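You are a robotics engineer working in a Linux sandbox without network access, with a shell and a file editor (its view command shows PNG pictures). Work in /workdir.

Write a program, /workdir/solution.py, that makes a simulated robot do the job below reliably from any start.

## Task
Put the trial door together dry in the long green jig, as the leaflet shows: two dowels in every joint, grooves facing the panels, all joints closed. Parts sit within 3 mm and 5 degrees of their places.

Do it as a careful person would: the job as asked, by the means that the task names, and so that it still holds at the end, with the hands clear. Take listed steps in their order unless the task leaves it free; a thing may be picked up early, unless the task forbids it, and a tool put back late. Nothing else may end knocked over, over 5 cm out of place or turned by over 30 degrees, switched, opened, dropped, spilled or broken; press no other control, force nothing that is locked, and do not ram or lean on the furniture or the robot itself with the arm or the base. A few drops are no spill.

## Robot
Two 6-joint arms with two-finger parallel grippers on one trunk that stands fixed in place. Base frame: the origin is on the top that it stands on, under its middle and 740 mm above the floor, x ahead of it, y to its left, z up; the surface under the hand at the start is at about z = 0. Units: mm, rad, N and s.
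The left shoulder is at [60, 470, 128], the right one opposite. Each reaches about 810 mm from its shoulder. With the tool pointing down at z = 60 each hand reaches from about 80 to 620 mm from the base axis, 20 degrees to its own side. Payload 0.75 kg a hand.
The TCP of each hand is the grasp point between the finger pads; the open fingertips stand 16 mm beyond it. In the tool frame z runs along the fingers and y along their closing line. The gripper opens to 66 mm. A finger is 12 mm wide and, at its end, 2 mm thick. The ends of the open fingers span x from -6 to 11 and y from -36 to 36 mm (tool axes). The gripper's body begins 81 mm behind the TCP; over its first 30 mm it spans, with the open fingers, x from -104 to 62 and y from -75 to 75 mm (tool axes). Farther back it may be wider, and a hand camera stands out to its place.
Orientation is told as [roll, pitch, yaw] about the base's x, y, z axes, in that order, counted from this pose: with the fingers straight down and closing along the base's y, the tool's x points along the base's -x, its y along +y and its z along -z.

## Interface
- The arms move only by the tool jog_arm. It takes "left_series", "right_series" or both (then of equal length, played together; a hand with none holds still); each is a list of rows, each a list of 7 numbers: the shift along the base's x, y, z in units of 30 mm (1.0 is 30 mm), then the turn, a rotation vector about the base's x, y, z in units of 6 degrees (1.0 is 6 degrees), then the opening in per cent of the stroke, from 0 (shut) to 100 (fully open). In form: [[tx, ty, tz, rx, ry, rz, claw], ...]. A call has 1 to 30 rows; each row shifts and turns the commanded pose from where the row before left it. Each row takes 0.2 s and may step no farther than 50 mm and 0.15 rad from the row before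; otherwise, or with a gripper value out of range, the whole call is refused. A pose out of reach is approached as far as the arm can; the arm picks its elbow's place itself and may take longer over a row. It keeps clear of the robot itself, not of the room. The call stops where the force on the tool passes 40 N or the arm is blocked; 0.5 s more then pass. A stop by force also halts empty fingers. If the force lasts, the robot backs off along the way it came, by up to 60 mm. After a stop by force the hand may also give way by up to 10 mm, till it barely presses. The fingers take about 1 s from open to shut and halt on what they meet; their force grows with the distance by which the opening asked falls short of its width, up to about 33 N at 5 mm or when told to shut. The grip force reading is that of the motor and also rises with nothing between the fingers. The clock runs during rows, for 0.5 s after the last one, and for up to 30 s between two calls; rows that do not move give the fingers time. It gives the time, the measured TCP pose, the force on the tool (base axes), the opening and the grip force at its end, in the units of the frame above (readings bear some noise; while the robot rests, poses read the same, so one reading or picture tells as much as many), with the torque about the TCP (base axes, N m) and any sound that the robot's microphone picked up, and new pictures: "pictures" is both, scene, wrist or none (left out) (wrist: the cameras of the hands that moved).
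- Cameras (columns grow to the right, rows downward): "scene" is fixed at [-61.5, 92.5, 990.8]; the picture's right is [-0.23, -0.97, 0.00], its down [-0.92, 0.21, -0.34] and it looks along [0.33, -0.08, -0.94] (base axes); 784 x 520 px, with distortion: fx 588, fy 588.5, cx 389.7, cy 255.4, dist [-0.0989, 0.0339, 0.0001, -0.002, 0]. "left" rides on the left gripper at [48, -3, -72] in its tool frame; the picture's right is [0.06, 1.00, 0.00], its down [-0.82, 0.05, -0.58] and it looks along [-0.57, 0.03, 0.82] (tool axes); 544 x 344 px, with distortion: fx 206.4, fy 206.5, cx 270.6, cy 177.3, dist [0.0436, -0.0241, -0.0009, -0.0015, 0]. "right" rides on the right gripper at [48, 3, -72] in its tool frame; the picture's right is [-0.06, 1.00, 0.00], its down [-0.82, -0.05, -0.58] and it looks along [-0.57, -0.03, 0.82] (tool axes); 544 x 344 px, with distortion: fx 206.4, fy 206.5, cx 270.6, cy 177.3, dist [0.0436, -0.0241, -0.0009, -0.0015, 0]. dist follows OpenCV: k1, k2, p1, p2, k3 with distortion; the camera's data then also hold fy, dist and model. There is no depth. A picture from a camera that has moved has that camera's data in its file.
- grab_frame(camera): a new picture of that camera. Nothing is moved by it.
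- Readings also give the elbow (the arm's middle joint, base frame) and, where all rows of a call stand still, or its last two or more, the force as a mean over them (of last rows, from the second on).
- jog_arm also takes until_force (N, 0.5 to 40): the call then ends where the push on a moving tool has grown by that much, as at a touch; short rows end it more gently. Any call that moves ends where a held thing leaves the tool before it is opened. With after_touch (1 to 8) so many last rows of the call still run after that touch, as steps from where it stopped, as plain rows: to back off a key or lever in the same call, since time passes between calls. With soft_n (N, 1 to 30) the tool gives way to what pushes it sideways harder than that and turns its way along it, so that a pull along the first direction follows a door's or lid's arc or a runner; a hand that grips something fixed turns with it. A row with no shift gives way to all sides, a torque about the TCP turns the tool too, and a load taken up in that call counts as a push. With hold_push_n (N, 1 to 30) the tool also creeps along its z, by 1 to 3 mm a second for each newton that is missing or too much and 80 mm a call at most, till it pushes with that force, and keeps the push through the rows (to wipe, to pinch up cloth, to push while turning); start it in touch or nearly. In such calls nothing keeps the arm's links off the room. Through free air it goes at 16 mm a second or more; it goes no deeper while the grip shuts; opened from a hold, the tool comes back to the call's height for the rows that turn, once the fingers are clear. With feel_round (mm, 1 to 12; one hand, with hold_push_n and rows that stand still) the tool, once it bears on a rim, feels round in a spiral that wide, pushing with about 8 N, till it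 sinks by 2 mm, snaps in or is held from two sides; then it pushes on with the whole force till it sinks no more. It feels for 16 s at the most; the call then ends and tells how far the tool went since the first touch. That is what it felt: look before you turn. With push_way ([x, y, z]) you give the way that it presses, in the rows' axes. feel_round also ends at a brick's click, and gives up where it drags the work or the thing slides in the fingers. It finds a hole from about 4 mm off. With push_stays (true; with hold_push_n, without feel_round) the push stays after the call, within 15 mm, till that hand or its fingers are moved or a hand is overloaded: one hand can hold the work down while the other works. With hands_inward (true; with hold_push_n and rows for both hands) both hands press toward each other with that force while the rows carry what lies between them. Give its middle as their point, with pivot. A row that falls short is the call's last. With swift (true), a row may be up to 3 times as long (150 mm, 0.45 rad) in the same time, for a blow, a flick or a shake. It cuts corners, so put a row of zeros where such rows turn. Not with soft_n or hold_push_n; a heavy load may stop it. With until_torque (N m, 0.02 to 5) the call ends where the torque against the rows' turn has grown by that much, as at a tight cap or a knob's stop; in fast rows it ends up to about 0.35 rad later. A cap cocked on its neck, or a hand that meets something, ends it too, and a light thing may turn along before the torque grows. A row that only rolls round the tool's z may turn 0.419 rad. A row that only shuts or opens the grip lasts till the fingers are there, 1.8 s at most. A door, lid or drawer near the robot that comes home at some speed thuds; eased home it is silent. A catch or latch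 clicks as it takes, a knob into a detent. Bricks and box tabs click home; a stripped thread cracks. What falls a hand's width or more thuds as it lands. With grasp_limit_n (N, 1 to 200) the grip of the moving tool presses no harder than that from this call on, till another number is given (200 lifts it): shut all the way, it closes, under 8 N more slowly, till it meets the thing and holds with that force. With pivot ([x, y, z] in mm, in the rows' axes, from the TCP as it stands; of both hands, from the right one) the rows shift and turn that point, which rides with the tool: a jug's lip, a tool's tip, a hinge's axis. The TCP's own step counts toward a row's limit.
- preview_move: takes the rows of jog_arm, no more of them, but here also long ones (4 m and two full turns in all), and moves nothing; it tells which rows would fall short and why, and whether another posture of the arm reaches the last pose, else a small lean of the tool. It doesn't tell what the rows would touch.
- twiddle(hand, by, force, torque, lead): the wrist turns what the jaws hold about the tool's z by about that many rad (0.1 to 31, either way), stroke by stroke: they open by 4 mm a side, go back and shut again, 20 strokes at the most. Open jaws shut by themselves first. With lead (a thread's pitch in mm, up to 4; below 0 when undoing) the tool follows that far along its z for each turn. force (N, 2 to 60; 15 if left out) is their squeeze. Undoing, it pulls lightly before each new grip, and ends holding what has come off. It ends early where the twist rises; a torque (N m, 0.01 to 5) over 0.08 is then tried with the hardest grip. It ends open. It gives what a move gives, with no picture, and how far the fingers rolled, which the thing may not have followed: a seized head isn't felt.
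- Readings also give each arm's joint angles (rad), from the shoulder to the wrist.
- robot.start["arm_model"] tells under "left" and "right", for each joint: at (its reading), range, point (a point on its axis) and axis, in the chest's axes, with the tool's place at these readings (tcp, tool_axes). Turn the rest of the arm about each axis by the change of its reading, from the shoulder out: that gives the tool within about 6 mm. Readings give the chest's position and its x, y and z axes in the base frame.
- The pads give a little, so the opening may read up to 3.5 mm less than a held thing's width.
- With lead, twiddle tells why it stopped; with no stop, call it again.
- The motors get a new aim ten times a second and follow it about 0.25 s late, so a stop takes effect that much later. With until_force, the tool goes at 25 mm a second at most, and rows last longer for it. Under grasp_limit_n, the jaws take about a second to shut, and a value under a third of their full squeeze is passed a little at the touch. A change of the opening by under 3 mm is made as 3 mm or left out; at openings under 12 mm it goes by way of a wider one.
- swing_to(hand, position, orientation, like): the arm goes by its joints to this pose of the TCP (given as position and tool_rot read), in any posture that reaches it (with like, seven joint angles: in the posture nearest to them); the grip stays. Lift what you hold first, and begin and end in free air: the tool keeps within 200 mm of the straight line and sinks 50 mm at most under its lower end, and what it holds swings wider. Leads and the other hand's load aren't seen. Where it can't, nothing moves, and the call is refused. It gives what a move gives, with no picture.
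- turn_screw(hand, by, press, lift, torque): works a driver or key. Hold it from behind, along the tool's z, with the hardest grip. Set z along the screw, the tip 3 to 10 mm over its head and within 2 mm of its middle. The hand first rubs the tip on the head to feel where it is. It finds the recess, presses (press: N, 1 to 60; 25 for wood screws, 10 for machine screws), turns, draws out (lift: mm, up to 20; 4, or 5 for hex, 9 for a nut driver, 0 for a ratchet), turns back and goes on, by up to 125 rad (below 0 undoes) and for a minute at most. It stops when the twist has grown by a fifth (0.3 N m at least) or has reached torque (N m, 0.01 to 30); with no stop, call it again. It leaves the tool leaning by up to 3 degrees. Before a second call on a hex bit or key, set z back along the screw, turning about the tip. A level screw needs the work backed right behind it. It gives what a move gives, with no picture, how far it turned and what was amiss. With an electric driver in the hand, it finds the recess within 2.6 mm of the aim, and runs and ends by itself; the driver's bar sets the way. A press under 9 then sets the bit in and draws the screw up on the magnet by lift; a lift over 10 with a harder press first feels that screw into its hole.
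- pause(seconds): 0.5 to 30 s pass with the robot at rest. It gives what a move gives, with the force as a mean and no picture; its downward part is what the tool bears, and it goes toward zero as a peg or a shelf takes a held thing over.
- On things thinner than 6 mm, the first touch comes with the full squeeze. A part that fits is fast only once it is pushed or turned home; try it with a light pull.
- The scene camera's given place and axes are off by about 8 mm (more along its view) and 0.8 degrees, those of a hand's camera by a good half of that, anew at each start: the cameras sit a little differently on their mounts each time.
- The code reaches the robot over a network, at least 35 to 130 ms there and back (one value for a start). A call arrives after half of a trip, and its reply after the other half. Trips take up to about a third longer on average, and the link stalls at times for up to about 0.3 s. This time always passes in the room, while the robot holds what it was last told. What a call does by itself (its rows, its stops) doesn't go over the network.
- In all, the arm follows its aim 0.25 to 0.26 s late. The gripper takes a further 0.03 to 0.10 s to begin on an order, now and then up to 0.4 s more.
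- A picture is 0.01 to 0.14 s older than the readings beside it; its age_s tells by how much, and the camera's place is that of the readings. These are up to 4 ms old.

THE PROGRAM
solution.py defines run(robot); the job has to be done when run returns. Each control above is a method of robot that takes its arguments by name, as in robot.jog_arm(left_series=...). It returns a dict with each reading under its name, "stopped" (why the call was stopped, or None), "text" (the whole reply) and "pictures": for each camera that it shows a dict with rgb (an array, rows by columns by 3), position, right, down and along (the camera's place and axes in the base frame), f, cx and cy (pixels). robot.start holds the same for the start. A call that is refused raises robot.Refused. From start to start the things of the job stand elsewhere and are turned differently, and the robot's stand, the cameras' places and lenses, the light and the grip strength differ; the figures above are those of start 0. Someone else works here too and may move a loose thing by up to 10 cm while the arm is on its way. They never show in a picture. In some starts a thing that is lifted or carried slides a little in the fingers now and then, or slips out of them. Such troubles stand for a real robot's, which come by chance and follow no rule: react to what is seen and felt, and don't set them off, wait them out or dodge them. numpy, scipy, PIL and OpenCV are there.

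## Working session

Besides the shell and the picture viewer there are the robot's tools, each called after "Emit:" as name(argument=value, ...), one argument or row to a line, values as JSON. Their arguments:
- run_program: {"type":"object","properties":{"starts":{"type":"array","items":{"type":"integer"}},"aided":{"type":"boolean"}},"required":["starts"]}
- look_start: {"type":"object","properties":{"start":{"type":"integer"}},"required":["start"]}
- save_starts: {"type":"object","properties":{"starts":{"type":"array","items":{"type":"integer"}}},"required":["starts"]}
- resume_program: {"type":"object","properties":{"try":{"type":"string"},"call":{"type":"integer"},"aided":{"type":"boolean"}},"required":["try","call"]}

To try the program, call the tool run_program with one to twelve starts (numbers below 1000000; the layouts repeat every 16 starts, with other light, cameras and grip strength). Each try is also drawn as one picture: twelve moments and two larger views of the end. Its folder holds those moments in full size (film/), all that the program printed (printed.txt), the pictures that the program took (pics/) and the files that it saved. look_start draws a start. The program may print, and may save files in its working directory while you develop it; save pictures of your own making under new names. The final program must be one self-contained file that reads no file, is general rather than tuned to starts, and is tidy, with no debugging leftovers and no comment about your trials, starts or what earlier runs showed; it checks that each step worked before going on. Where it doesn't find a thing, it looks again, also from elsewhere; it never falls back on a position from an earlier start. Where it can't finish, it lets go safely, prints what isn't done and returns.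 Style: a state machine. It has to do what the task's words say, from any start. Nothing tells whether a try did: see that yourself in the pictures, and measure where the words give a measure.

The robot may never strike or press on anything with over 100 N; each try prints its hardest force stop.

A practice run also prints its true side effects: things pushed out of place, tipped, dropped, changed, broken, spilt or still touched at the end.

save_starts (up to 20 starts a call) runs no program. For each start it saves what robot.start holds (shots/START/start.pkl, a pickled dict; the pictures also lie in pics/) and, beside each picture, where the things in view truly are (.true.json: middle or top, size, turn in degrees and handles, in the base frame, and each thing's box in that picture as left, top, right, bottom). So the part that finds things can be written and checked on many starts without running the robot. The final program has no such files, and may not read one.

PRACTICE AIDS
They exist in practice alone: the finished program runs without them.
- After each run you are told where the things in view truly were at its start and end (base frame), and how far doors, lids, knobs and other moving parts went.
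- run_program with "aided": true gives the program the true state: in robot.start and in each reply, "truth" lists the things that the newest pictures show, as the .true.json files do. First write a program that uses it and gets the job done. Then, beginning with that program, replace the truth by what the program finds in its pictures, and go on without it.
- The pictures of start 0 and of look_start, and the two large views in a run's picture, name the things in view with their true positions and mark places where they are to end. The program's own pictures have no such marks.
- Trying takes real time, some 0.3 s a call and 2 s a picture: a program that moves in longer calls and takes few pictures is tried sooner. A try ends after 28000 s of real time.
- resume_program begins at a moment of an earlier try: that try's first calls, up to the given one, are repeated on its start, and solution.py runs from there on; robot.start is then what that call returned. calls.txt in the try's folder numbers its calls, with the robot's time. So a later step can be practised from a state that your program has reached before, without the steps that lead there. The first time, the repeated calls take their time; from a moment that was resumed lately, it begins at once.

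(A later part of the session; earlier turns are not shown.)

```bash
cd /workdir; for r in runs/027*; do grep EXP $r/log.txt | sed "s/^\[\([0-9]*\)\] EXP \(.\)/\2 ${r##*start}:\1/"; done | sort | cut -c1-420
```

```text
F 10:197 (-0.3 0.4 12.5|5) (-0.1 0.2 12.4|11) =>[-0.2 0.3 13.6 r -0.8 0.8 s0.8] (4.8 0.1 5.3|6) (0.0 -1.4 1.7|2) =>[0.3 0.7 0.2 r -0.3 1.4 s0.4]
F 11:282 (-0.2 0.1 11.8|3) (-0.2 -0.1 11.7|10) =>[-0.2 0.5 12.4 r 0.4 0.8 s0.9] (5.2 -3.6 5.0|-2) (2.0 -2.1 2.9|0) (0.2 1.7 2.3|-2) =>[0.5 -2.3 3.4 r 1.4 1.5 s0.6]
F 1:341 (-0.8 0.3 11.9|2) (-0.6 -0.1 9.9|8) =>[0.3 -0.5 12.0 r 0.5 0.6 s0.7] (3.7 -1.1 2.8|2) (2.7 2.0 -0.7|3) =>[-0.2 1.0 -0.9 r -0.1 -0.1 s0.8]
F 2:259 (-0.4 0.5 12.1|2) (0.2 0.1 11.8|17) =>[0.3 -1.3 13.4 r 0.1 0.3 s0.6] (0.9 -4.2 7.6|6) (3.5 -1.7 4.1|-0) (1.4 -2.1 3.3|4) =>[-0.6 -2.0 12.5 r 2.0 0.3 s0.6]
F 4:168 (-0.6 0.8 12.4|4) (-0.5 0.8 12.4|13) =>[-0.1 0.9 13.7 r 1.2 0.4 s0.8] (14.3 2.0 -37.7|1) =>[-0.1 0.0 7.0 r 0.0 0.0 s0.0]
F 5:273 (-0.5 0.7 11.8|0) (-0.3 0.7 11.8|8) =>[-0.4 0.5 13.0 r 0.5 1.0 s0.7] (2.8 -3.2 -0.1|3) =>[-0.2 -0.7 10.5 r 0.9 0.4 s0.7]
F 8:93 (0.0 0.5 12.7|4) (-0.1 0.3 12.7|10) =>[0.1 -0.2 13.3 r -0.8 0.3 s0.7] (3.6 -2.2 0.2|2) =>[0.0 0.4 0.9 r -0.5 0.1 s0.8]
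F 9:160 (0.0 0.2 12.8|3) (0.0 0.3 12.8|12) =>[-0.2 0.4 13.1 r 1.8 0.6 s0.7] (5.6 3.4 8.5|4) (1.1 -1.3 4.6|4) (0.7 -4.0 0.9|4) =>[0.1 0.4 1.6 r -0.2 -0.2 s0.8]
R 0:210 (-1.2 1.3 12.5|-1) (-0.7 1.2 12.3|8) (-0.8 2.3 9.6|-1) (-1.0 1.8 8.4|6) =>[-0.1 1.0 9.4 r -0.0 1.1 s0.8] T (-0.4 2.5 7.6|7) (0.3 0.0 7.5|13) (0.1 2.1 -0.5|16) =>[-0.1 0.8 2.2 r -0.2 -0.2 s0.8]
R 10:93 (-0.2 0.6 12.6|2) (-0.3 0.6 12.4|8) (-1.6 2.3 6.6|-0) (-1.8 3.7 0.1|-2) =>[0.3 1.4 1.0 r -0.8 0.7 s0.9]
R 11:167 (-0.3 1.3 11.9|3) (-0.3 1.3 11.9|12) (-0.2 1.5 7.6|6) (0.2 -0.7 5.8|9) =>[0.2 0.6 0.8 r -0.4 0.6 s0.8]
R 14:245 (0.3 0.7 12.8|2) (0.1 0.7 11.6|8) (-0.1 1.6 9.3|4) (-0.4 1.8 8.1|7) =>[0.0 -1.4 11.3 r -0.3 0.6 s0.6] T (0.5 0.1 9.5|8) (1.4 0.0 9.7|15) (0.4 -0.2 9.4|18) (1.2 -0.5 9.3|22) (1.1 -0.5 9.3|21) (1.4 -0.4 9.4|22) =>[-0.1 1.0 10.8 r -0.7 1.8 s0.6]
R 1:236 (-1.4 0.5 13.7|0) (-1.0 1.1 11.7|7) (-1.2 1.9 9.4|7) (-1.4 1.7 7.8|4) =>[-0.3 1.9 11.6 r 1.7 1.2 s0.9] T (0.4 0.2 10.1|9) (0.8 1.0 9.2|14) (0.8 0.6 9.0|18) (0.1 1.8 8.9|20) (0.3 0.4 8.7|20) (0.9 1.9 8.7|20) =>[-0.3 1.6 10.3 r 0.6 1.7 s0.9]
R 2:132 (-0.1 0.5 12.4|4) (-0.1 0.5 12.5|12) (-0.7 0.8 9.1|3) (-0.6 -1.0 8.5|4) =>[-0.1 0.1 0.9 r -0.1 0.1 s0.8]
R 3:240 (0.4 -1.1 12.0|1) (0.3 -1.1 11.7|9) (-0.8 -1.9 8.2|4) (-1.0 -0.1 -1.0|1) =>[-0.2 -0.2 6.9 r 0.3 0.2 s0.8] T (-0.6 0.8 -0.8|11) =>[-0.1 -0.3 2.6 r -0.0 0.3 s0.9]
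R 5:167 (-0.4 0.6 11.8|2) (-0.7 0.8 9.6|8) (0.6 1.0 8.0|10) (0.7 1.0 6.2|10) =>[-0.1 0.0 12.7 r 0.1 0.1 s0.6] T (-0.5 0.6 7.8|4) (-0.1 -0.6 5.0|13) (-1.6 1.3 0.0|14) =>[0.1 0.0 0.6 r 0.1 0.8 s0.8]
R 6:163 (-0.0 0.5 12.2|1) (-0.4 0.6 10.8|7) (0.2 1.0 8.3|7) (0.5 0.4 6.4|9) =>[-0.1 0.7 9.6 r -0.6 0.5 s0.7] T (0.2 1.1 9.2|13) (1.1 0.5 9.1|15) (0.4 1.2 9.0|19) (-0.4 -0.0 8.3|20) (1.0 0.5 8.1|21) (-0.8 0.6 2.3|16) =>[-0.1 0.2 2.9 r 0.2 0.1 s0.7]
S 0:92 (-0.3 0.7 12.8|4) (-0.2 0.5 12.6|11) =>[-0.1 0.1 13.2 r 0.0 1.1 s0.7] (-0.1 -0.4 11.6|9) (-1.2 0.0 3.9|2) =>[0.1 -0.0 1.1 r -0.1 0.6 s0.8]
S 14:125 (-0.2 -0.3 12.4|2) (-0.2 -0.4 12.2|10) =>[-0.1 -0.4 13.2 r 0.5 0.8 s0.7] (0.0 -0.7 12.6|12) (0.0 -1.5 11.5|12) =>[-0.1 -0.5 12.7 r 0.8 1.0 s0.8] T (0.3 -0.6 12.4|11) (1.2 -1.8 12.4|15) (1.0 -0.9 12.1|17) (0.7 -0.7 10.9|20) (1.1 -0.9 11.0|20) (1.0 -0.6 11.0|20) =>[-0.1 -0.6 11.4 r 0.5 1.4 s0.7]
S 1:126 (-0.3 0.4 12.3|3) (-0.3 0.2 12.1|12) =>[-0.0 0.9 2.8 r -0.4 0.3 s0.6] (0.1 0.9 1.7|11) (0.3 0.8 1.1|12) =>[-0.2 0.0 13.5 r 0.4 0.8 s0.7] T (0.6 0.5 12.2|15) (0.4 0.4 12.2|15) (-0.2 -0.5 12.0|18) (-0.0 -0.9 8.2|19) (-0.5 1.0 8.1|20) (-0.1 -0.5 8.0|22) =>[0.1 0.1 9.0 r 0.5 1.1 s0.7]
S 3:153 (0.0 0.6 12.1|2) (-0.5 0.4 11.9|10) =>[0.1 -0.3 13.7 r -0.7 -0.2 s0.6] (0.5 -1.2 12.1|9) (-1.1 1.6 3.6|2) =>[-0.0 1.6 0.7 r -1.1 -0.5 s0.8]
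S 8:211 (-0.3 0.2 12.5|1) (-0.5 0.1 12.5|9) =>[0.0 0.3 5.0 r -0.1 0.7 s0.8] (-0.1 0.0 4.8|13) (-0.2 -0.5 4.5|12) =>[-0.3 0.4 14.5 r 1.8 1.5 s0.8] T (0.7 -1.2 12.5|12) (0.5 -0.2 12.6|15) (1.2 -0.4 12.2|18) (1.6 0.8 7.8|18) (1.2 -0.5 7.8|22) (1.2 -0.4 8.0|22) =>[0.0 0.0 15.2 r 0.9 0.3 s0.7]
S 9:320 (0.3 -0.0 13.3|1) (0.2 -0.2 12.3|10) =>[-0.5 -0.4 13.2 r 1.0 0.5 s0.8] (-0.3 -1.5 10.7|10) (0.2 -2.3 9.3|12) =>[-0.3 -0.9 12.8 r 1.9 1.0 s0.7] T (0.8 -2.0 11.8|13) (0.6 -1.9 11.7|15) (0.6 -1.4 11.4|21) (-0.3 -2.6 7.9|20) (-0.1 -0.5 7.8|21) (1.9 -1.9 7.4|25) =>[0.3 -1.1 2.1 r 0.4 0.7 s0.6]
T 0:266 (-0.3 0.6 12.4|1) (-0.1 0.4 12.5|11) =>[-0.2 1.0 12.2 r 1.6 0.5 s0.9] (1.7 -2.2 11.2|14) (-0.0 0.6 11.1|16) (-0.4 0.6 -0.2|20) =>[0.1 -0.4 4.6 r -0.2 0.7 s0.7]
T 10:149 (-0.3 0.1 12.8|3) (-0.3 0.1 12.3|10) =>[0.3 0.7 2.3 r -0.3 0.8 s0.6] (4.1 0.2 7.6|16) (2.6 2.5 3.0|14) (0.6 1.3 0.4|20) =>[0.2 1.1 -3.3 r -0.5 0.2 s0.7]
T 10:262 (-0.5 0.4 12.3|4) (-0.6 0.2 11.3|11) =>[0.1 0.4 3.0 r -0.2 0.3 s0.5] (1.2 -1.1 8.2|14) (-1.3 1.3 1.0|14) =>[-0.6 -0.4 17.5 r 0.7 0.2 s0.6]
T 11:208 (-0.5 -0.0 12.7|3) (-0.1 -0.1 10.6|15) =>[-0.2 0.3 11.3 r 0.6 1.2 s0.9] (2.1 0.1 7.6|11) (-0.2 0.8 2.2|11) =>[0.2 -0.2 3.2 r 0.2 1.3 s0.9]
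T 14:274 (-0.8 0.9 13.3|2) (-0.9 0.9 11.7|8) =>[0.1 1.0 0.7 r -0.4 0.4 s0.5]
T 1:290 (-0.5 -0.4 12.6|2) (-0.6 -0.4 12.0|10) =>[-0.2 0.0 17.5 r 1.4 -0.4 s0.8] (-0.8 -0.5 12.0|7) (-1.5 -1.5 8.1|14) (-0.6 0.9 2.3|15) (0.1 -1.0 -0.7|20) =>[-0.5 0.2 18.1 r 0.3 0.6 s0.6]
T 1:391 (-0.8 -0.7 13.0|2) (-0.4 -0.6 11.3|9) =>[-0.6 -0.1 11.1 r 0.9 0.6 s0.7] (-0.4 -1.1 8.6|10) (-0.6 -0.6 8.0|16) (0.2 -0.0 7.2|18) (0.3 -1.0 0.8|16) =>[-0.5 0.2 0.8 r 0.4 -0.5 s0.7]
T 2:208 (-0.6 0.2 12.6|1) (-0.1 0.1 12.2|11) =>[-0.2 0.2 13.6 r 0.4 1.1 s0.7] (0.8 -0.3 12.2|13) (1.1 -0.7 11.7|15) (0.4 -1.5 8.9|18) (1.2 -1.5 8.7|24) (2.0 -0.1 3.0|25) (1.4 0.2 2.5|30) =>[0.0 0.4 1.2 r -0.2 0.5 s0.5]
T 3:117 (-0.2 0.1 12.6|3) (-0.2 0.1 12.4|10) =>[-0.0 0.4 13.0 r 0.9 0.8 s0.9] (-0.2 -0.6 12.3|9) (0.7 -0.9 12.1|14) (1.5 0.2 12.0|18) (-0.2 -1.1 8.3|18) (0.7 -0.4 7.3|20) (0.7 -0.5 7.3|21) =>[0.1 0.3 11.4 r 0.6 0.5 s0.8]
T 3:306 (0.7 -0.7 13.0|2) (0.5 -0.9 11.9|10) =>[-0.1 -0.9 13.3 r -0.3 0.2 s0.8] (0.5 -0.7 12.7|11) (0.0 -1.0 12.6|15) (-1.3 -1.8 10.8|15) (1.1 -1.5 9.9|23) (1.0 -0.7 10.1|24) (2.1 -1.9 9.8|22) =>[0.1 -1.1 10.8 r -1.1 0.9 s0.8]
T 4:126 (0.4 -0.0 12.8|3) (0.4 -0.0 12.8|12) =>[0.0 0.3 3.2 r -0.1 0.3 s0.6] (0.6 -1.3 12.5|17) (1.1 0.5 12.4|18) (1.1 1.2 11.5|20) (1.4 1.4 8.4|22) (-0.3 1.8 3.1|21) (-0.1 1.0 0.7|23) =>[0.2 -2.1 1.1 r 0.2 -0.2 s0.7]
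T 4:239 (-0.4 1.2 12.3|-1) (-0.2 1.2 12.2|10) =>[-0.3 1.0 12.3 r 0.6 0.5 s0.9] (0.2 0.6 12.6|12) (1.0 1.5 10.7|16) (1.0 1.1 10.0|16) (0.6 0.7 9.8|20) (0.7 0.4 9.8|22) (0.8 0.9 9.8|21) =>[0.0 1.2 9.6 r 1.3 1.8 s0.8]
T 5:229 (0.6 0.2 13.4|3) (0.2 0.4 10.9|8) =>[-0.1 0.6 12.4 r -0.1 0.7 s0.8] (-0.8 -0.6 10.9|9) (0.6 1.7 8.0|12) (0.3 1.7 7.3|17) (0.8 -0.1 6.9|21) (0.5 0.2 6.7|21) (-1.2 1.0 -1.0|19) =>[-0.1 0.4 11.1 r 0.5 0.1 s0.7]
T 5:323 (-0.8 -0.6 12.4|2) (-0.0 -0.5 11.3|10) =>[0.3 -0.4 12.5 r -0.8 0.7 s0.7] (1.5 -0.7 11.6|11) (0.2 0.5 8.9|15) (1.2 0.6 8.9|18) (-2.2 -1.2 -0.2|17) =>[0.1 0.8 -1.5 r 0.3 0.9 s0.6]
T 6:223 (-0.8 0.7 13.1|1) (-0.2 0.8 12.2|9) =>[-0.0 0.7 12.7 r 0.4 0.9 s0.9] (0.0 0.3 12.6|11) (1.1 0.1 12.4|14) (0.2 1.1 12.5|18) (0.9 0.6 9.3|21) (0.4 0.9 9.3|22) (0.4 0.3 9.5|20) =>[-0.1 0.6 10.1 r 0.9 1.2 s0.9]
T 8:143 (-0.5 0.4 12.9|3) (-0.3 0.2 12.7|10) =>[-0.2 -0.1 13.6 r 0.7 0.8 s0.7] (-0.0 -0.7 12.8|12) (-0.0 -0.2 10.0|12) (0.2 -0.1 4.6|13) (-0.7 0.5 0.3|17) =>[-0.1 0.5 0.9 r -0.2 -0.4 s0.9]
T 9:103 (-0.3 0.4 13.0|3) (-0.3 0.3 13.0|9) =>[-0.1 0.3 2.9 r -0.1 0.2 s0.5] (2.6 -0.5 9.2|14) (-1.0 1.1 3.7|15) (-0.2 0.7 0.3|18) =>[0.5 -2.1 1.3 r 0.4 0.4 s0.5]
T 9:234 (-0.3 -0.5 12.5|4) (-0.0 -0.0 8.1|8) =>[-0.1 0.5 8.4 r -0.4 0.1 s0.8] (0.9 1.6 7.8|13) (0.4 1.1 -0.2|12) =>[0.2 0.2 3.0 r -0.5 0.3 s0.8]
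W 0:155 (-0.3 0.1 13.1|1) (-0.2 -0.2 12.6|10) =>[-0.2 0.1 13.3 r 0.8 0.2 s0.8] (-1.2 -0.9 10.3|13) (0.9 0.2 9.7|16) (-0.3 -0.8 5.7|17) =>[-0.3 -0.2 11.7 r 0.7 0.1 s0.8]
W 11:136 (-0.2 0.7 12.9|0) (-0.1 0.9 12.4|9) =>[0.1 0.6 3.0 r -0.2 -0.2 s0.6] (3.3 1.2 9.1|15) (1.5 1.6 8.9|21) (-1.6 1.1 0.9|14) =>[-0.2 -0.4 1.5 r 0.2 -0.0 s0.8]
W 14:180 (-0.3 -0.5 12.5|4) (-0.4 -0.5 11.4|10) =>[-0.3 0.1 12.3 r 0.3 0.4 s0.7] (-0.3 0.1 9.1|8) (0.1 0.7 4.5|10) (-0.9 1.6 0.1|14) =>[-0.1 0.4 0.9 r -0.6 -0.6 s0.7]
W 1:177 (-0.5 -0.3 12.3|2) (-0.7 -0.1 11.4|10) =>[-0.2 0.1 12.9 r -0.1 -0.1 s0.8] (-0.8 -1.0 8.3|9) (-1.0 1.1 2.8|10) (-0.6 1.6 -0.5|15) =>[-0.0 0.3 0.7 r -0.6 -0.2 s0.8]
W 2:103 (0.2 0.1 13.6|2) (-0.1 0.4 11.9|8) =>[-0.0 0.7 3.9 r -0.3 0.3 s0.6] (4.0 1.5 3.0|9) (-0.9 0.0 0.1|18) =>[0.1 0.3 0.8 r -0.4 0.2 s0.8]
W 3:195 (-0.8 -0.5 12.5|2) (-0.5 -0.6 12.3|8) =>[-0.2 -0.1 11.8 r 0.9 0.7 s0.9] (-1.7 -0.0 3.1|7) (-0.7 1.0 0.0|14) =>[0.2 -1.0 0.3 r 0.6 0.8 s0.9]
W 5:108 (-0.9 0.5 12.3|3) (-0.5 0.7 12.1|10) =>[0.1 0.0 13.6 r -0.4 0.3 s0.7] (-0.2 -0.3 9.6|12) (1.1 0.1 3.6|10) (-1.3 -0.3 -0.3|17) =>[0.2 -0.4 0.8 r 0.1 0.6 s0.7]
W 6:102 (-0.2 0.3 12.1|2) (-0.0 0.3 11.9|12) =>[-0.1 0.4 13.0 r 0.8 0.3 s0.9] (-0.4 -0.9 12.5|12) (-0.6 -0.7 11.6|16) (-1.1 -0.2 8.7|18) =>[0.0 0.3 9.3 r 1.1 0.6 s0.8]
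W 8:244 (-0.5 0.4 12.9|0) (-0.3 0.2 12.7|9) =>[-0.0 0.8 1.4 r -0.4 0.3 s0.5]
```

```bash
cd /workdir && for r in runs/027*; do echo ${r##*start} $(grep 'TROUBLE\|REFUSED\|STOP' $r/log.txt | grep -v 'sank' | sed 's/TROUBLE//' | cut -c1-40 | head -5); done
```

```text
0 [237] RELAX REFUSED [254] RELAX REFUSED [262] RELAX REFUSED [269] reach the part is not where it wa [297] search the part cannot be found
1
10 [265] reach the part is not where it wa [293] choose there is no way to grip th [307] choose there is no way to grip th [321] choose there is no way to grip th [335] choose there is no way to grip th
11 [31] choose there is no way to grip the [285] reach the part is not where it wa [299] choose there is no way to grip th [329] search the part cannot be found [359] choose there is no way to grip th
14 [277] reach the part is not where it wa [306] search the part cannot be found [336] search the part cannot be found [366] search the part cannot be found [396] search the part cannot be found
2 [262] reach the part is not where it wa [290] search the part cannot be found [318] search the part cannot be found [346] choose there is no way to grip th [374] search the part cannot be found
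3 [310] reach the part is not where it wa [338] search the part cannot be found [367] search the part cannot be found [396] search the part cannot be found [425] search the part cannot be found
4
5 [327] reach the part is not where it wa [356] search the part cannot be found [386] search the part cannot be found [416] search the part cannot be found [446] search the part cannot be found
6
8 [247] reach the part is not where it wa [276] search the part cannot be found [291] choose there is no way to grip th [324] reach the part is not where it wa [353] search the part cannot be found
9 [324] reach the part is not where it wa [352] search the part cannot be found [380] search the part cannot be found [394] choose there is no way to grip th [423] STOP stopped in row 23 (right hand
```

```bash
cd /workdir && ls -la . src dev && wc -l src/*.py
```

```text
.:
total 124
drwxr-xr-x  8 agent agent  4096 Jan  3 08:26 .
drwxr-xr-x 22 root  root   4096 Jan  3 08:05 ..
drwxr-xr-x  2 agent agent  4096 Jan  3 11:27 dev
drwxr-xr-x  2 agent agent  4096 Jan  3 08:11 pics
drwxr-xr-x 68 agent agent  4096 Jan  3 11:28 runs
drwxr-xr-x 18 agent agent  4096 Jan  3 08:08 shots
-rw-r--r--  1 agent agent 84072 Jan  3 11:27 solution.py
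drwxr-xr-x  2 agent agent  4096 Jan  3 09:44 src
drwxr-xr-x  3 agent agent  4096 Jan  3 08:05 start0

dev:
total 160
drwxr-xr-x 2 agent agent 4096 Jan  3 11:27 .
drwxr-xr-x 8 agent agent 4096 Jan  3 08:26 ..
-rw-r--r-- 1 agent agent 3215 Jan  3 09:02 dbg.py
-rw-r--r-- 1 agent agent  642 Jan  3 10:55 dow.py
-rw-r--r-- 1 agent agent  980 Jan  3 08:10 e1.py
-rw-r--r-- 1 agent agent 1596 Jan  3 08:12 e2.py
-rw-r--r-- 1 agent agent  925 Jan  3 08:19 e3.py
-rw-r--r-- 1 agent agent  806 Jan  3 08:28 e4.py
-rw-r--r-- 1 agent agent  381 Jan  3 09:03 ed.py
-rw-r--r-- 1 agent agent  895 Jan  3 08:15 f1.py
-rw-r--r-- 1 agent agent 3716 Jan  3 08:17 f2.py
-rw-r--r-- 1 agent agent  284 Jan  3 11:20 go.py
-rw-r--r-- 1 agent agent  655 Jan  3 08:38 jt.py
-rw-r--r-- 1 agent agent 1100 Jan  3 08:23 kin0.py
-rw-r--r-- 1 agent agent 1439 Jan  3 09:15 lead.py
-rwxr-xr-x 1 agent agent  124 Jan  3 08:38 lg
-rw-r--r-- 1 agent agent 2125 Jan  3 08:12 lib0.py
-rwxr-xr-x 1 agent agent  253 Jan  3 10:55 lr
-rw-r--r-- 1 agent agent  528 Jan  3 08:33 mk.py
-rw-r--r-- 1 agent agent 1607 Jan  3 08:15 model0.py
-rw-r--r-- 1 agent agent  573 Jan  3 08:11 mont.py
-rw-r--r-- 1 agent agent 1111 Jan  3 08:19 ov.py
-rw-r--r-- 1 agent agent  580 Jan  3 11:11 plot.py
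-rw-r--r-- 1 agent agent 2125 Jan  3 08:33 rec.py
-rw-r--r-- 1 agent agent  640 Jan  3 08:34 sh.py
-rw-r--r-- 1 agent agent 1492 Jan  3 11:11 sid.py
-rw-r--r-- 1 agent agent 1424 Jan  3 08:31 t_find.py
-rw-r--r-- 1 agent agent 2816 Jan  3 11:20 t_plan.py
-rw-r--r-- 1 agent agent  849 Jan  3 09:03 t_survey.py
-rwxr-xr-x 1 agent agent  123 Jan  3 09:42 tp
-rw-r--r-- 1 agent agent 1425 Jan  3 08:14 util.py
-rw-r--r-- 1 agent agent 7361 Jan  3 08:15 vis0.py
-rw-r--r-- 1 agent agent 2534 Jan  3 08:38 x0.py
-rw-r--r-- 1 agent agent 2282 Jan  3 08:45 x1.py
-rw-r--r-- 1 agent agent 2344 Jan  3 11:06 x2.py
-rw-r--r-- 1 agent agent 1510 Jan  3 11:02 x2lib.py
-rw-r--r-- 1 agent agent 1604 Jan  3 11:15 x3.py
-rw-r--r-- 1 agent agent 3409 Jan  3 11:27 x4.py
-rw-r--r-- 1 agent agent  761 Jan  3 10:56 z.py

src:
total 100
drwxr-xr-x 2 agent agent  4096 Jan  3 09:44 .
drwxr-xr-x 8 agent agent  4096 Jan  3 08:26 ..
-rw-r--r-- 1 agent agent  5352 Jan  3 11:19 a_core.py
-rw-r--r-- 1 agent agent  8244 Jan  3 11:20 b_shapes.py
-rw-r--r-- 1 agent agent 19635 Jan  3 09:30 c_vision.py
-rw-r--r-- 1 agent agent  4770 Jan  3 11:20 d_find.py
-rw-r--r-- 1 agent agent 13472 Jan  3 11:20 e_motion.py
-rw-r--r-- 1 agent agent 27065 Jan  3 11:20 f_job.py
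  151 src/a_core.py
  158 src/b_shapes.py
  374 src/c_vision.py
   91 src/d_find.py
  252 src/e_motion.py
  511 src/f_job.py
 1537 total
```

```bash
cd /workdir && cat src/a_core.py src/b_shapes.py
```

```text
"""Dry assembly of the trial door: two rails, three uprights, two panels and twelve dowels.

The shapes of the parts are known; their places are found in pictures.  One Kalman filter holds
the poses of all things together with the errors of the arms' joints and of the cameras' mounts,
and every picture refines it by the edges that it shows.  A state machine works down the leaflet.
Units are mm and rad.  Poses are 4 x 4 matrices in the base frame.
"""
from itertools import product, takewhile

import cv2
import numpy as np
from numpy.linalg import inv, norm
from scipy.spatial.distance import cdist
from scipy.spatial.transform import Rotation

# ---------------------------------------------------------------------------------- geometry

X, Y, Z = np.eye(3)
DEG = np.pi / 180


def rot(vector):
    return cv2.Rodrigues(np.asarray(vector, float))[0]


def rotvec(matrix):
    return Rotation.from_matrix(matrix[:3, :3]).as_rotvec()


def pose(position=(0, 0, 0), rotation=np.eye(3)):
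    T = np.eye(4)
    T[:3, :3], T[:3, 3] = rotation, position
    return T


def turn(vector, about=(0, 0, 0)):
    return pose(about - rot(vector) @ about, rot(vector))


def apply(T, points):
    return points @ T[:3, :3].T + T[:3, 3]


def adjoint(T):
    """Takes a small shift and turn from T's own axes into those that T is given in."""
    A = np.kron(np.eye(2), T[:3, :3])
    A[:3, 3:] = np.cross(T[:3, 3], T[:3, :3].T).T
    return A


def difference(goal, now):
    """The shift and the turn, in base axes, that lead from one pose to another."""
    return np.r_[goal[:3, 3] - now[:3, 3], rotvec(goal[:3, :3] @ now[:3, :3].T)]


def span(a, b):
    """How far apart two poses are, a turn being counted by the way that the wrist goes."""
    cosine = ((a[:3, :3] * b[:3, :3]).sum() - 1) / 2
    return max(norm(a[:3, 3] - b[:3, 3]), 220 * np.arccos(np.clip(cosine, -1, 1)))


def shifted(T, d):
    """The pose that has this difference from another."""
    return pose(T[:3, 3] + d[:3], rot(d[3:]) @ T[:3, :3])


def unit(v):
    return v / (norm(v, axis=-1, keepdims=True) + 1e-12)


def box_distance(points, half):
    """How far points lie outside a box round the origin; below zero inside it."""
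    outside = np.abs(points) - half
    return norm(np.maximum(outside, 0), axis=-1) + np.minimum(outside.max(-1), 0)


def raised(T, height):
    return pose(height * Z) @ T


HALF_TURN = turn(Z * np.pi)

# -------------------------------------------------------------------------------- kinematics

SIDE = {"left": 1, "right": -1}
OTHER = {"left": "right", "right": "left"}
TOOL_DOWN = np.diag([-1.0, 1.0, -1.0])
UPPER_ARM, FOREARM, HAND = np.array([60.0, 0, 300]), 300.0, 199.7


def shoulder(hand):
    return np.array([60.0, 470 * SIDE[hand], 128])


def forward(hand, q):
    """The tool's pose, and for each of the six joints the twist of its axis (as columns)."""
    roll = -SIDE[hand] * Z
    links = (0 * Z, UPPER_ARM, FOREARM * Z, 0 * Z, 0 * Z, HAND * Z)
    point, R, points, axes = shoulder(hand), np.eye(3), [], []
    for axis, angle, link in zip((roll, Y, Y, roll, Y, roll), q, links):
        points.append(point)
        axes.append(R @ axis)
        R = R @ rot(axis * angle)
        point = point + R @ link
    return pose(point, R), np.c_[np.cross(points, axes), axes].T


def inverse(hand, T):
    """Joint angles for a tool pose, elbow up; the arm is stretched toward what it cannot reach."""
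    sign, upper = -SIDE[hand], norm(UPPER_ARM)
    wrist = T[:3, 3] - HAND * T[:3, 2] - shoulder(hand)
    bend = np.arccos(np.clip((wrist @ wrist - upper**2 - FOREARM**2) / (2 * upper * FOREARM), -1, 1))
    waist = np.arctan2(wrist[1], wrist[0])
    lean = np.arctan2(norm(wrist[:2]), wrist[2])
    lean -= np.arctan2(FOREARM * np.sin(bend), upper + FOREARM * np.cos(bend))
    crank = np.arctan2(UPPER_ARM[0], UPPER_ARM[2])
    R = (rot(Z * waist) @ rot(Y * (lean + bend))).T @ T[:3, :3]
    return np.array([sign * waist, lean - crank, bend + crank, sign * np.arctan2(R[1, 2], R[0, 2]),
                     np.arccos(np.clip(R[2, 2], -1, 1)), sign * np.arctan2(R[2, 1], -R[2, 0])])


def elbow(hand, q):
    return shoulder(hand) + rot(-SIDE[hand] * Z * q[0]) @ rot(Y * q[1]) @ UPPER_ARM


def comfortable(hand, q, spare=0.0):
    """Whether a posture has so many degrees of travel to spare, and its elbow keeps off the wall on the left."""
    low, high = np.array([(26, -120, 15, -165), (150, 120, 121, 165)])
    within = (q[2:] / DEG > low + spare) & (q[2:] / DEG < high - spare)
    return within.all() and elbow(hand, q)[1] < 502


def read_pose(reply, hand):
    tilt = Rotation.from_euler("xyz", reply[hand + "_tool_rot"]).as_matrix()
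    return pose(reply[hand + "_position"], tilt @ TOOL_DOWN)


def read_posture(reply, hand):
    """The joint readings, refined by the finer reading of the tool's pose."""
    q = np.delete(reply[hand + "_joint angles"], 2)
    tool, axes = forward(hand, q)
    weight = np.repeat([1 / 150, 2.0], 3)
    J = adjoint(pose(-tool[:3, 3])) @ axes * weight[:, None]
    return q + np.linalg.solve(J.T @ J + np.eye(6), J.T @ (weight * difference(read_pose(reply, hand), tool)))


def pointing(heading, tilt=0.0):
    """The tool's axes when its camera looks toward a heading and the fingers are tilted that way too."""
    return rot(Z * heading * DEG) @ rot(-Y * tilt * DEG) @ TOOL_DOWN


# ------------------------------------------------------------------------------------ shapes
# A shape's origin is the middle of its underside: x is through the door, y along it and z up.

THICK, WIDE, GROOVE_DEEP = 12.0, 42.0, 5.0
RAIL_LONG, RAIL_HIGH, UPRIGHT_LONG = 346.0, 42.0, 180.0
PANEL_THICK, PANEL_WIDE, PANEL_HIGH = 5.0, 118.0, 188.0
DOWEL_THICK, DOWEL_LONG = 6.0, 35.0
JOINTS, HOLES = (152.0, 0.0, -152.0), (10.0, -10.0)
RAIL_BORE, UPRIGHT_BORE = 15.0, 20.0
JIG_PLATE, JIG_FLOOR, JIG_TOP = 9.0, 12.0, 36.0
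HOLDER_FLOOR, HOLDER_TOP = 5.0, 36.0
RACK_TOP, RACK_FLOOR, RACK_PITCH = 20.0, 8.0, 28.0

BENCH, WOOD, GREEN, WHITE, GREY, SAGE, HOLE, BEECH, VAGUE, BACKDROP = range(10)
COLOURS = np.array([(165, 125, 95), (195, 142, 80), (110, 150, 115), (240, 232, 222), (160, 152, 145),
                    (145, 170, 130), (40, 30, 20), (230, 190, 140), (0, 0, 0), (165, 125, 95)], float)


def box(paint, x, y, z):
    """Each extent is a pair of limits, or one number for a half width about zero."""
    return np.array([np.sort(e) if np.ndim(e) else (-e, e) for e in (x, y, z)], float).T, paint


def hole(y, z):
    return y, z - 0.05, z + 0.05, DOWEL_THICK / 2, HOLE


class Shape:
    """Boxes and upright cylinders (y, bottom, top, radius, paint), with points along their edges."""

    def __init__(self, paint, boxes=(), pegs=()):
        self.paint, self.boxes, self.pegs = paint, list(boxes), list(pegs)
        limits = [b for b, _ in boxes] + [box(0, r, (y - r, y + r), (a, b))[0] for y, a, b, r, _ in pegs]
        self.limits = np.array([np.min(limits, (0, 1)), np.max(limits, (0, 1))])
        self.size = self.limits[1] - self.limits[0]
        self.footprint = np.ptp([b for b, p in boxes if p == paint] or limits, (0, 1))[:2]
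        self.corners = np.stack(np.meshgrid(*self.limits.T), -1).reshape(-1, 3)
        points, ways = [], []
        for (low, high), _ in boxes:
            for axis in range(3):
                count = int((high - low)[axis] / 1.5)
                for u, v in ((0, 0), (0, 1), (1, 0), (1, 1)):
                    share = np.c_[(np.arange(count) + 0.5) / max(count, 1), np.full((count, 2), (u, v))]
                    points.append(low + np.roll(share, axis, 1) * (high - low))
                    ways.append(np.tile(np.eye(3)[axis], (count, 1)))
        ring = np.array([rot(Z * a) @ X for a in np.arange(24) * 15 * DEG])
        for y, _, top, radius, colour in pegs:
            if colour == HOLE:
                points.append(ring * radius + (0, y, top))
                ways.append(np.cross(Z, ring))
        self.points = np.vstack(points + [np.zeros((0, 3))])
        self.ways = np.vstack(ways + [np.zeros((0, 3))])

    def edges(self, eye):
        """Points on the edges and their directions; a dowel's outline depends on the eye's place."""
        points, ways = [self.points], [self.ways]
        for y, bottom, top, radius, colour in self.pegs:
            if colour == HOLE:
                continue
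            toward = (eye - y * Y) * (1, 1, 0)
            half = np.arccos(min(radius / norm(toward), 1))
            heights = np.arange(bottom + 1, top - 0.5, 0.7)[:, None]
            for angle in (half, -half):
                points.append(y * Y + rot(Z * angle) @ unit(toward) * radius * 1.001 + heights * Z)
                ways.append(np.tile(Z, (len(heights), 1)))
            ring = np.array([rot(Z * a) @ unit(toward) for a in np.linspace(-1.2, 1.2, 9)])
            for level, sign in ((top, -1), (top, 1), (bottom, 1)):
                points.append(sign * ring * radius + (0, y, level))
                ways.append(np.cross(Z, ring))
        return np.vstack(points), np.vstack(ways)

    def cast(self, eye, rays):
        """For each ray: how far along it the shape is hit, the paint there and the face's axis."""
        slope = 1 / np.where(np.abs(rays) < 1e-9, 1e-9, rays)
        depth, paint, face = np.full(len(rays), np.inf), np.zeros(len(rays), int), np.zeros(len(rays), int)

        def slabs(limits, rows):
            a, b = (limits[0] - eye) * slope[rows], (limits[1] - eye) * slope[rows]
            return np.minimum(a, b), np.maximum(a, b)

        def enter(near, far, colour):
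            first = near.max(1)
            hit = (first < far.min(1)) & (first > 0) & (first < depth[rows])
            depth[rows[hit]], paint[rows[hit]], face[rows[hit]] = first[hit], colour, near.argmax(1)[hit]

        near, far = slabs(self.limits, slice(None))
        rows = np.flatnonzero(np.maximum(near.max(1), 0) < far.min(1))
        if len(rows):
            for limits, colour in self.boxes:
                enter(*slabs(limits, rows), colour)
            for y, bottom, top, radius, colour in self.pegs:
                near, far = slabs(np.array([bottom * Z, top * Z]), rows)
                flat, off = rays[rows, :2], eye[:2] - (0, y)
                a, b = (flat**2).sum(1) + 1e-12, flat @ off
                root = np.sqrt(np.maximum(b * b - a * (off @ off - radius**2), 0))
                near[:, :2], far[:, :2] = ((-b - root) / a)[:, None], ((-b + root) / a)[:, None]
                enter(near, far, colour)
        return depth, paint, face


def rail_shape(groove_up):
    half, floor = RAIL_LONG / 2, RAIL_HIGH - GROOVE_DEEP
    cheeks = [box(WHITE, (3 * s, 6 * s), half, (0, RAIL_HIGH)) for s in (1, -1)]
    if not groove_up:
        return Shape(WHITE, cheeks + [box(WHITE, 3, half, (GROOVE_DEEP, RAIL_HIGH))])
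    return Shape(WHITE, cheeks + [box(GREY, 3, half, (0, floor))],
                 [hole(y + dy, floor) for y in JOINTS for dy in HOLES])


def upright_shape(grooves):
    """A muntin has two grooves; a stile has one, on its +y side."""
    half = WIDE / 2
    core = (-half + GROOVE_DEEP * (grooves == 2), half - GROOVE_DEEP)
    cheeks = [box(WHITE, (3 * s, 6 * s), half, (0, UPRIGHT_LONG)) for s in (1, -1)]
    return Shape(WHITE, cheeks + [box(WHITE, 3, core, (0, UPRIGHT_LONG))],
                 [hole(y, UPRIGHT_LONG) for y in HOLES])


JIG = Shape(GREEN, [box(GREEN, 20.2, 200.2, (JIG_PLATE, JIG_TOP)), box(WOOD, 39.5, 200.2, (0, JIG_PLATE))]
            + [box(VAGUE, x, y, (JIG_TOP, JIG_TOP + 0.1))
               for x, y in ((8.3, 175), (20, (174, 177.5)), (20, (-174, -177.5)))])
RACK = Shape(WOOD, [box(WOOD, 12, 175.5, (0, RACK_TOP))])
FULL_RACK = Shape(WOOD, RACK.boxes, [(RACK_PITCH * (i - 5.5), RACK_TOP, RACK_FLOOR + DOWEL_LONG - 0.7, DOWEL_THICK / 2,
                                      BEECH) for i in range(12)])
LOWER_RAIL, UPPER_RAIL = rail_shape(True), rail_shape(False)
STILE, MUNTIN = upright_shape(1), upright_shape(2)
ANY_UPRIGHT = Shape(WHITE, [box(WHITE, THICK / 2, WIDE / 2, (0, UPRIGHT_LONG))], STILE.pegs)
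PANEL = Shape(SAGE, [box(SAGE, PANEL_THICK / 2, PANEL_WIDE / 2, (0, PANEL_HIGH))])
DOWEL = Shape(BEECH, pegs=[(0, 0.7, DOWEL_LONG - 0.7, DOWEL_THICK / 2, BEECH)])

# The outline of the finger on the +y side as its camera sees it, from the pad's plane, in tool axes.
FINGER = np.array([(15.5, 14.6, -20), (8.2, 0.7, 16), (8.2, 0, 16), (-2, 0, 16), (-13.2, 3.1, -20)])
FINGERTIP = np.array([3.0, 0, 16])


def finger_outline(sign, opening):
    return (FINGER + Y * opening / 2) * (1, sign, 1)


# Rows of balls (centre and radius) that cover a finger and the rest of the hand, in tool axes.
FINGER_BALLS = np.vstack([np.linspace(*row) for row in (
    ((1, 1.5, 13.5, 3), (-12, 13, -45, 11), 10), ((5, 1.5, 13.5, 3), (14, 13, -45, 11), 10),
    ((1, 9, -25, 8), (1, 14, -70, 13), 4), ((-12, 14, -65, 13), (14, 14, -65, 13), 2))])
HAND_BALLS = np.vstack([np.linspace(*row) for row in (
    ((-10, -65, -92, 13), (-10, 65, -92, 13), 9), ((10, -65, -92, 13), (10, 65, -92, 13), 9),
    ((53, 0, -81, 15), (25, 0, -100, 12), 3), ((-30, 0, -125, 34), (-80, 0, -128, 34), 3),
    ((0, 0, -125, 38), (0, 0, -HAND, 38), 4))])


def arm_balls(hand, q, opening):
    """Balls in the base frame that cover an arm."""
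    tool, middle = forward(hand, q)[0], elbow(hand, q)
    finger = FINGER_BALLS + (0, opening / 2, 0, 0)
    balls = np.vstack([finger, finger * (1, -1, 1, 1), HAND_BALLS])
    balls[:, :3] = apply(tool, balls[:, :3])
    return np.vstack([balls, np.linspace(balls[-1], (*middle, 42), 9),
                      np.linspace((*middle, 50), (*shoulder(hand), 60), 6)])
```

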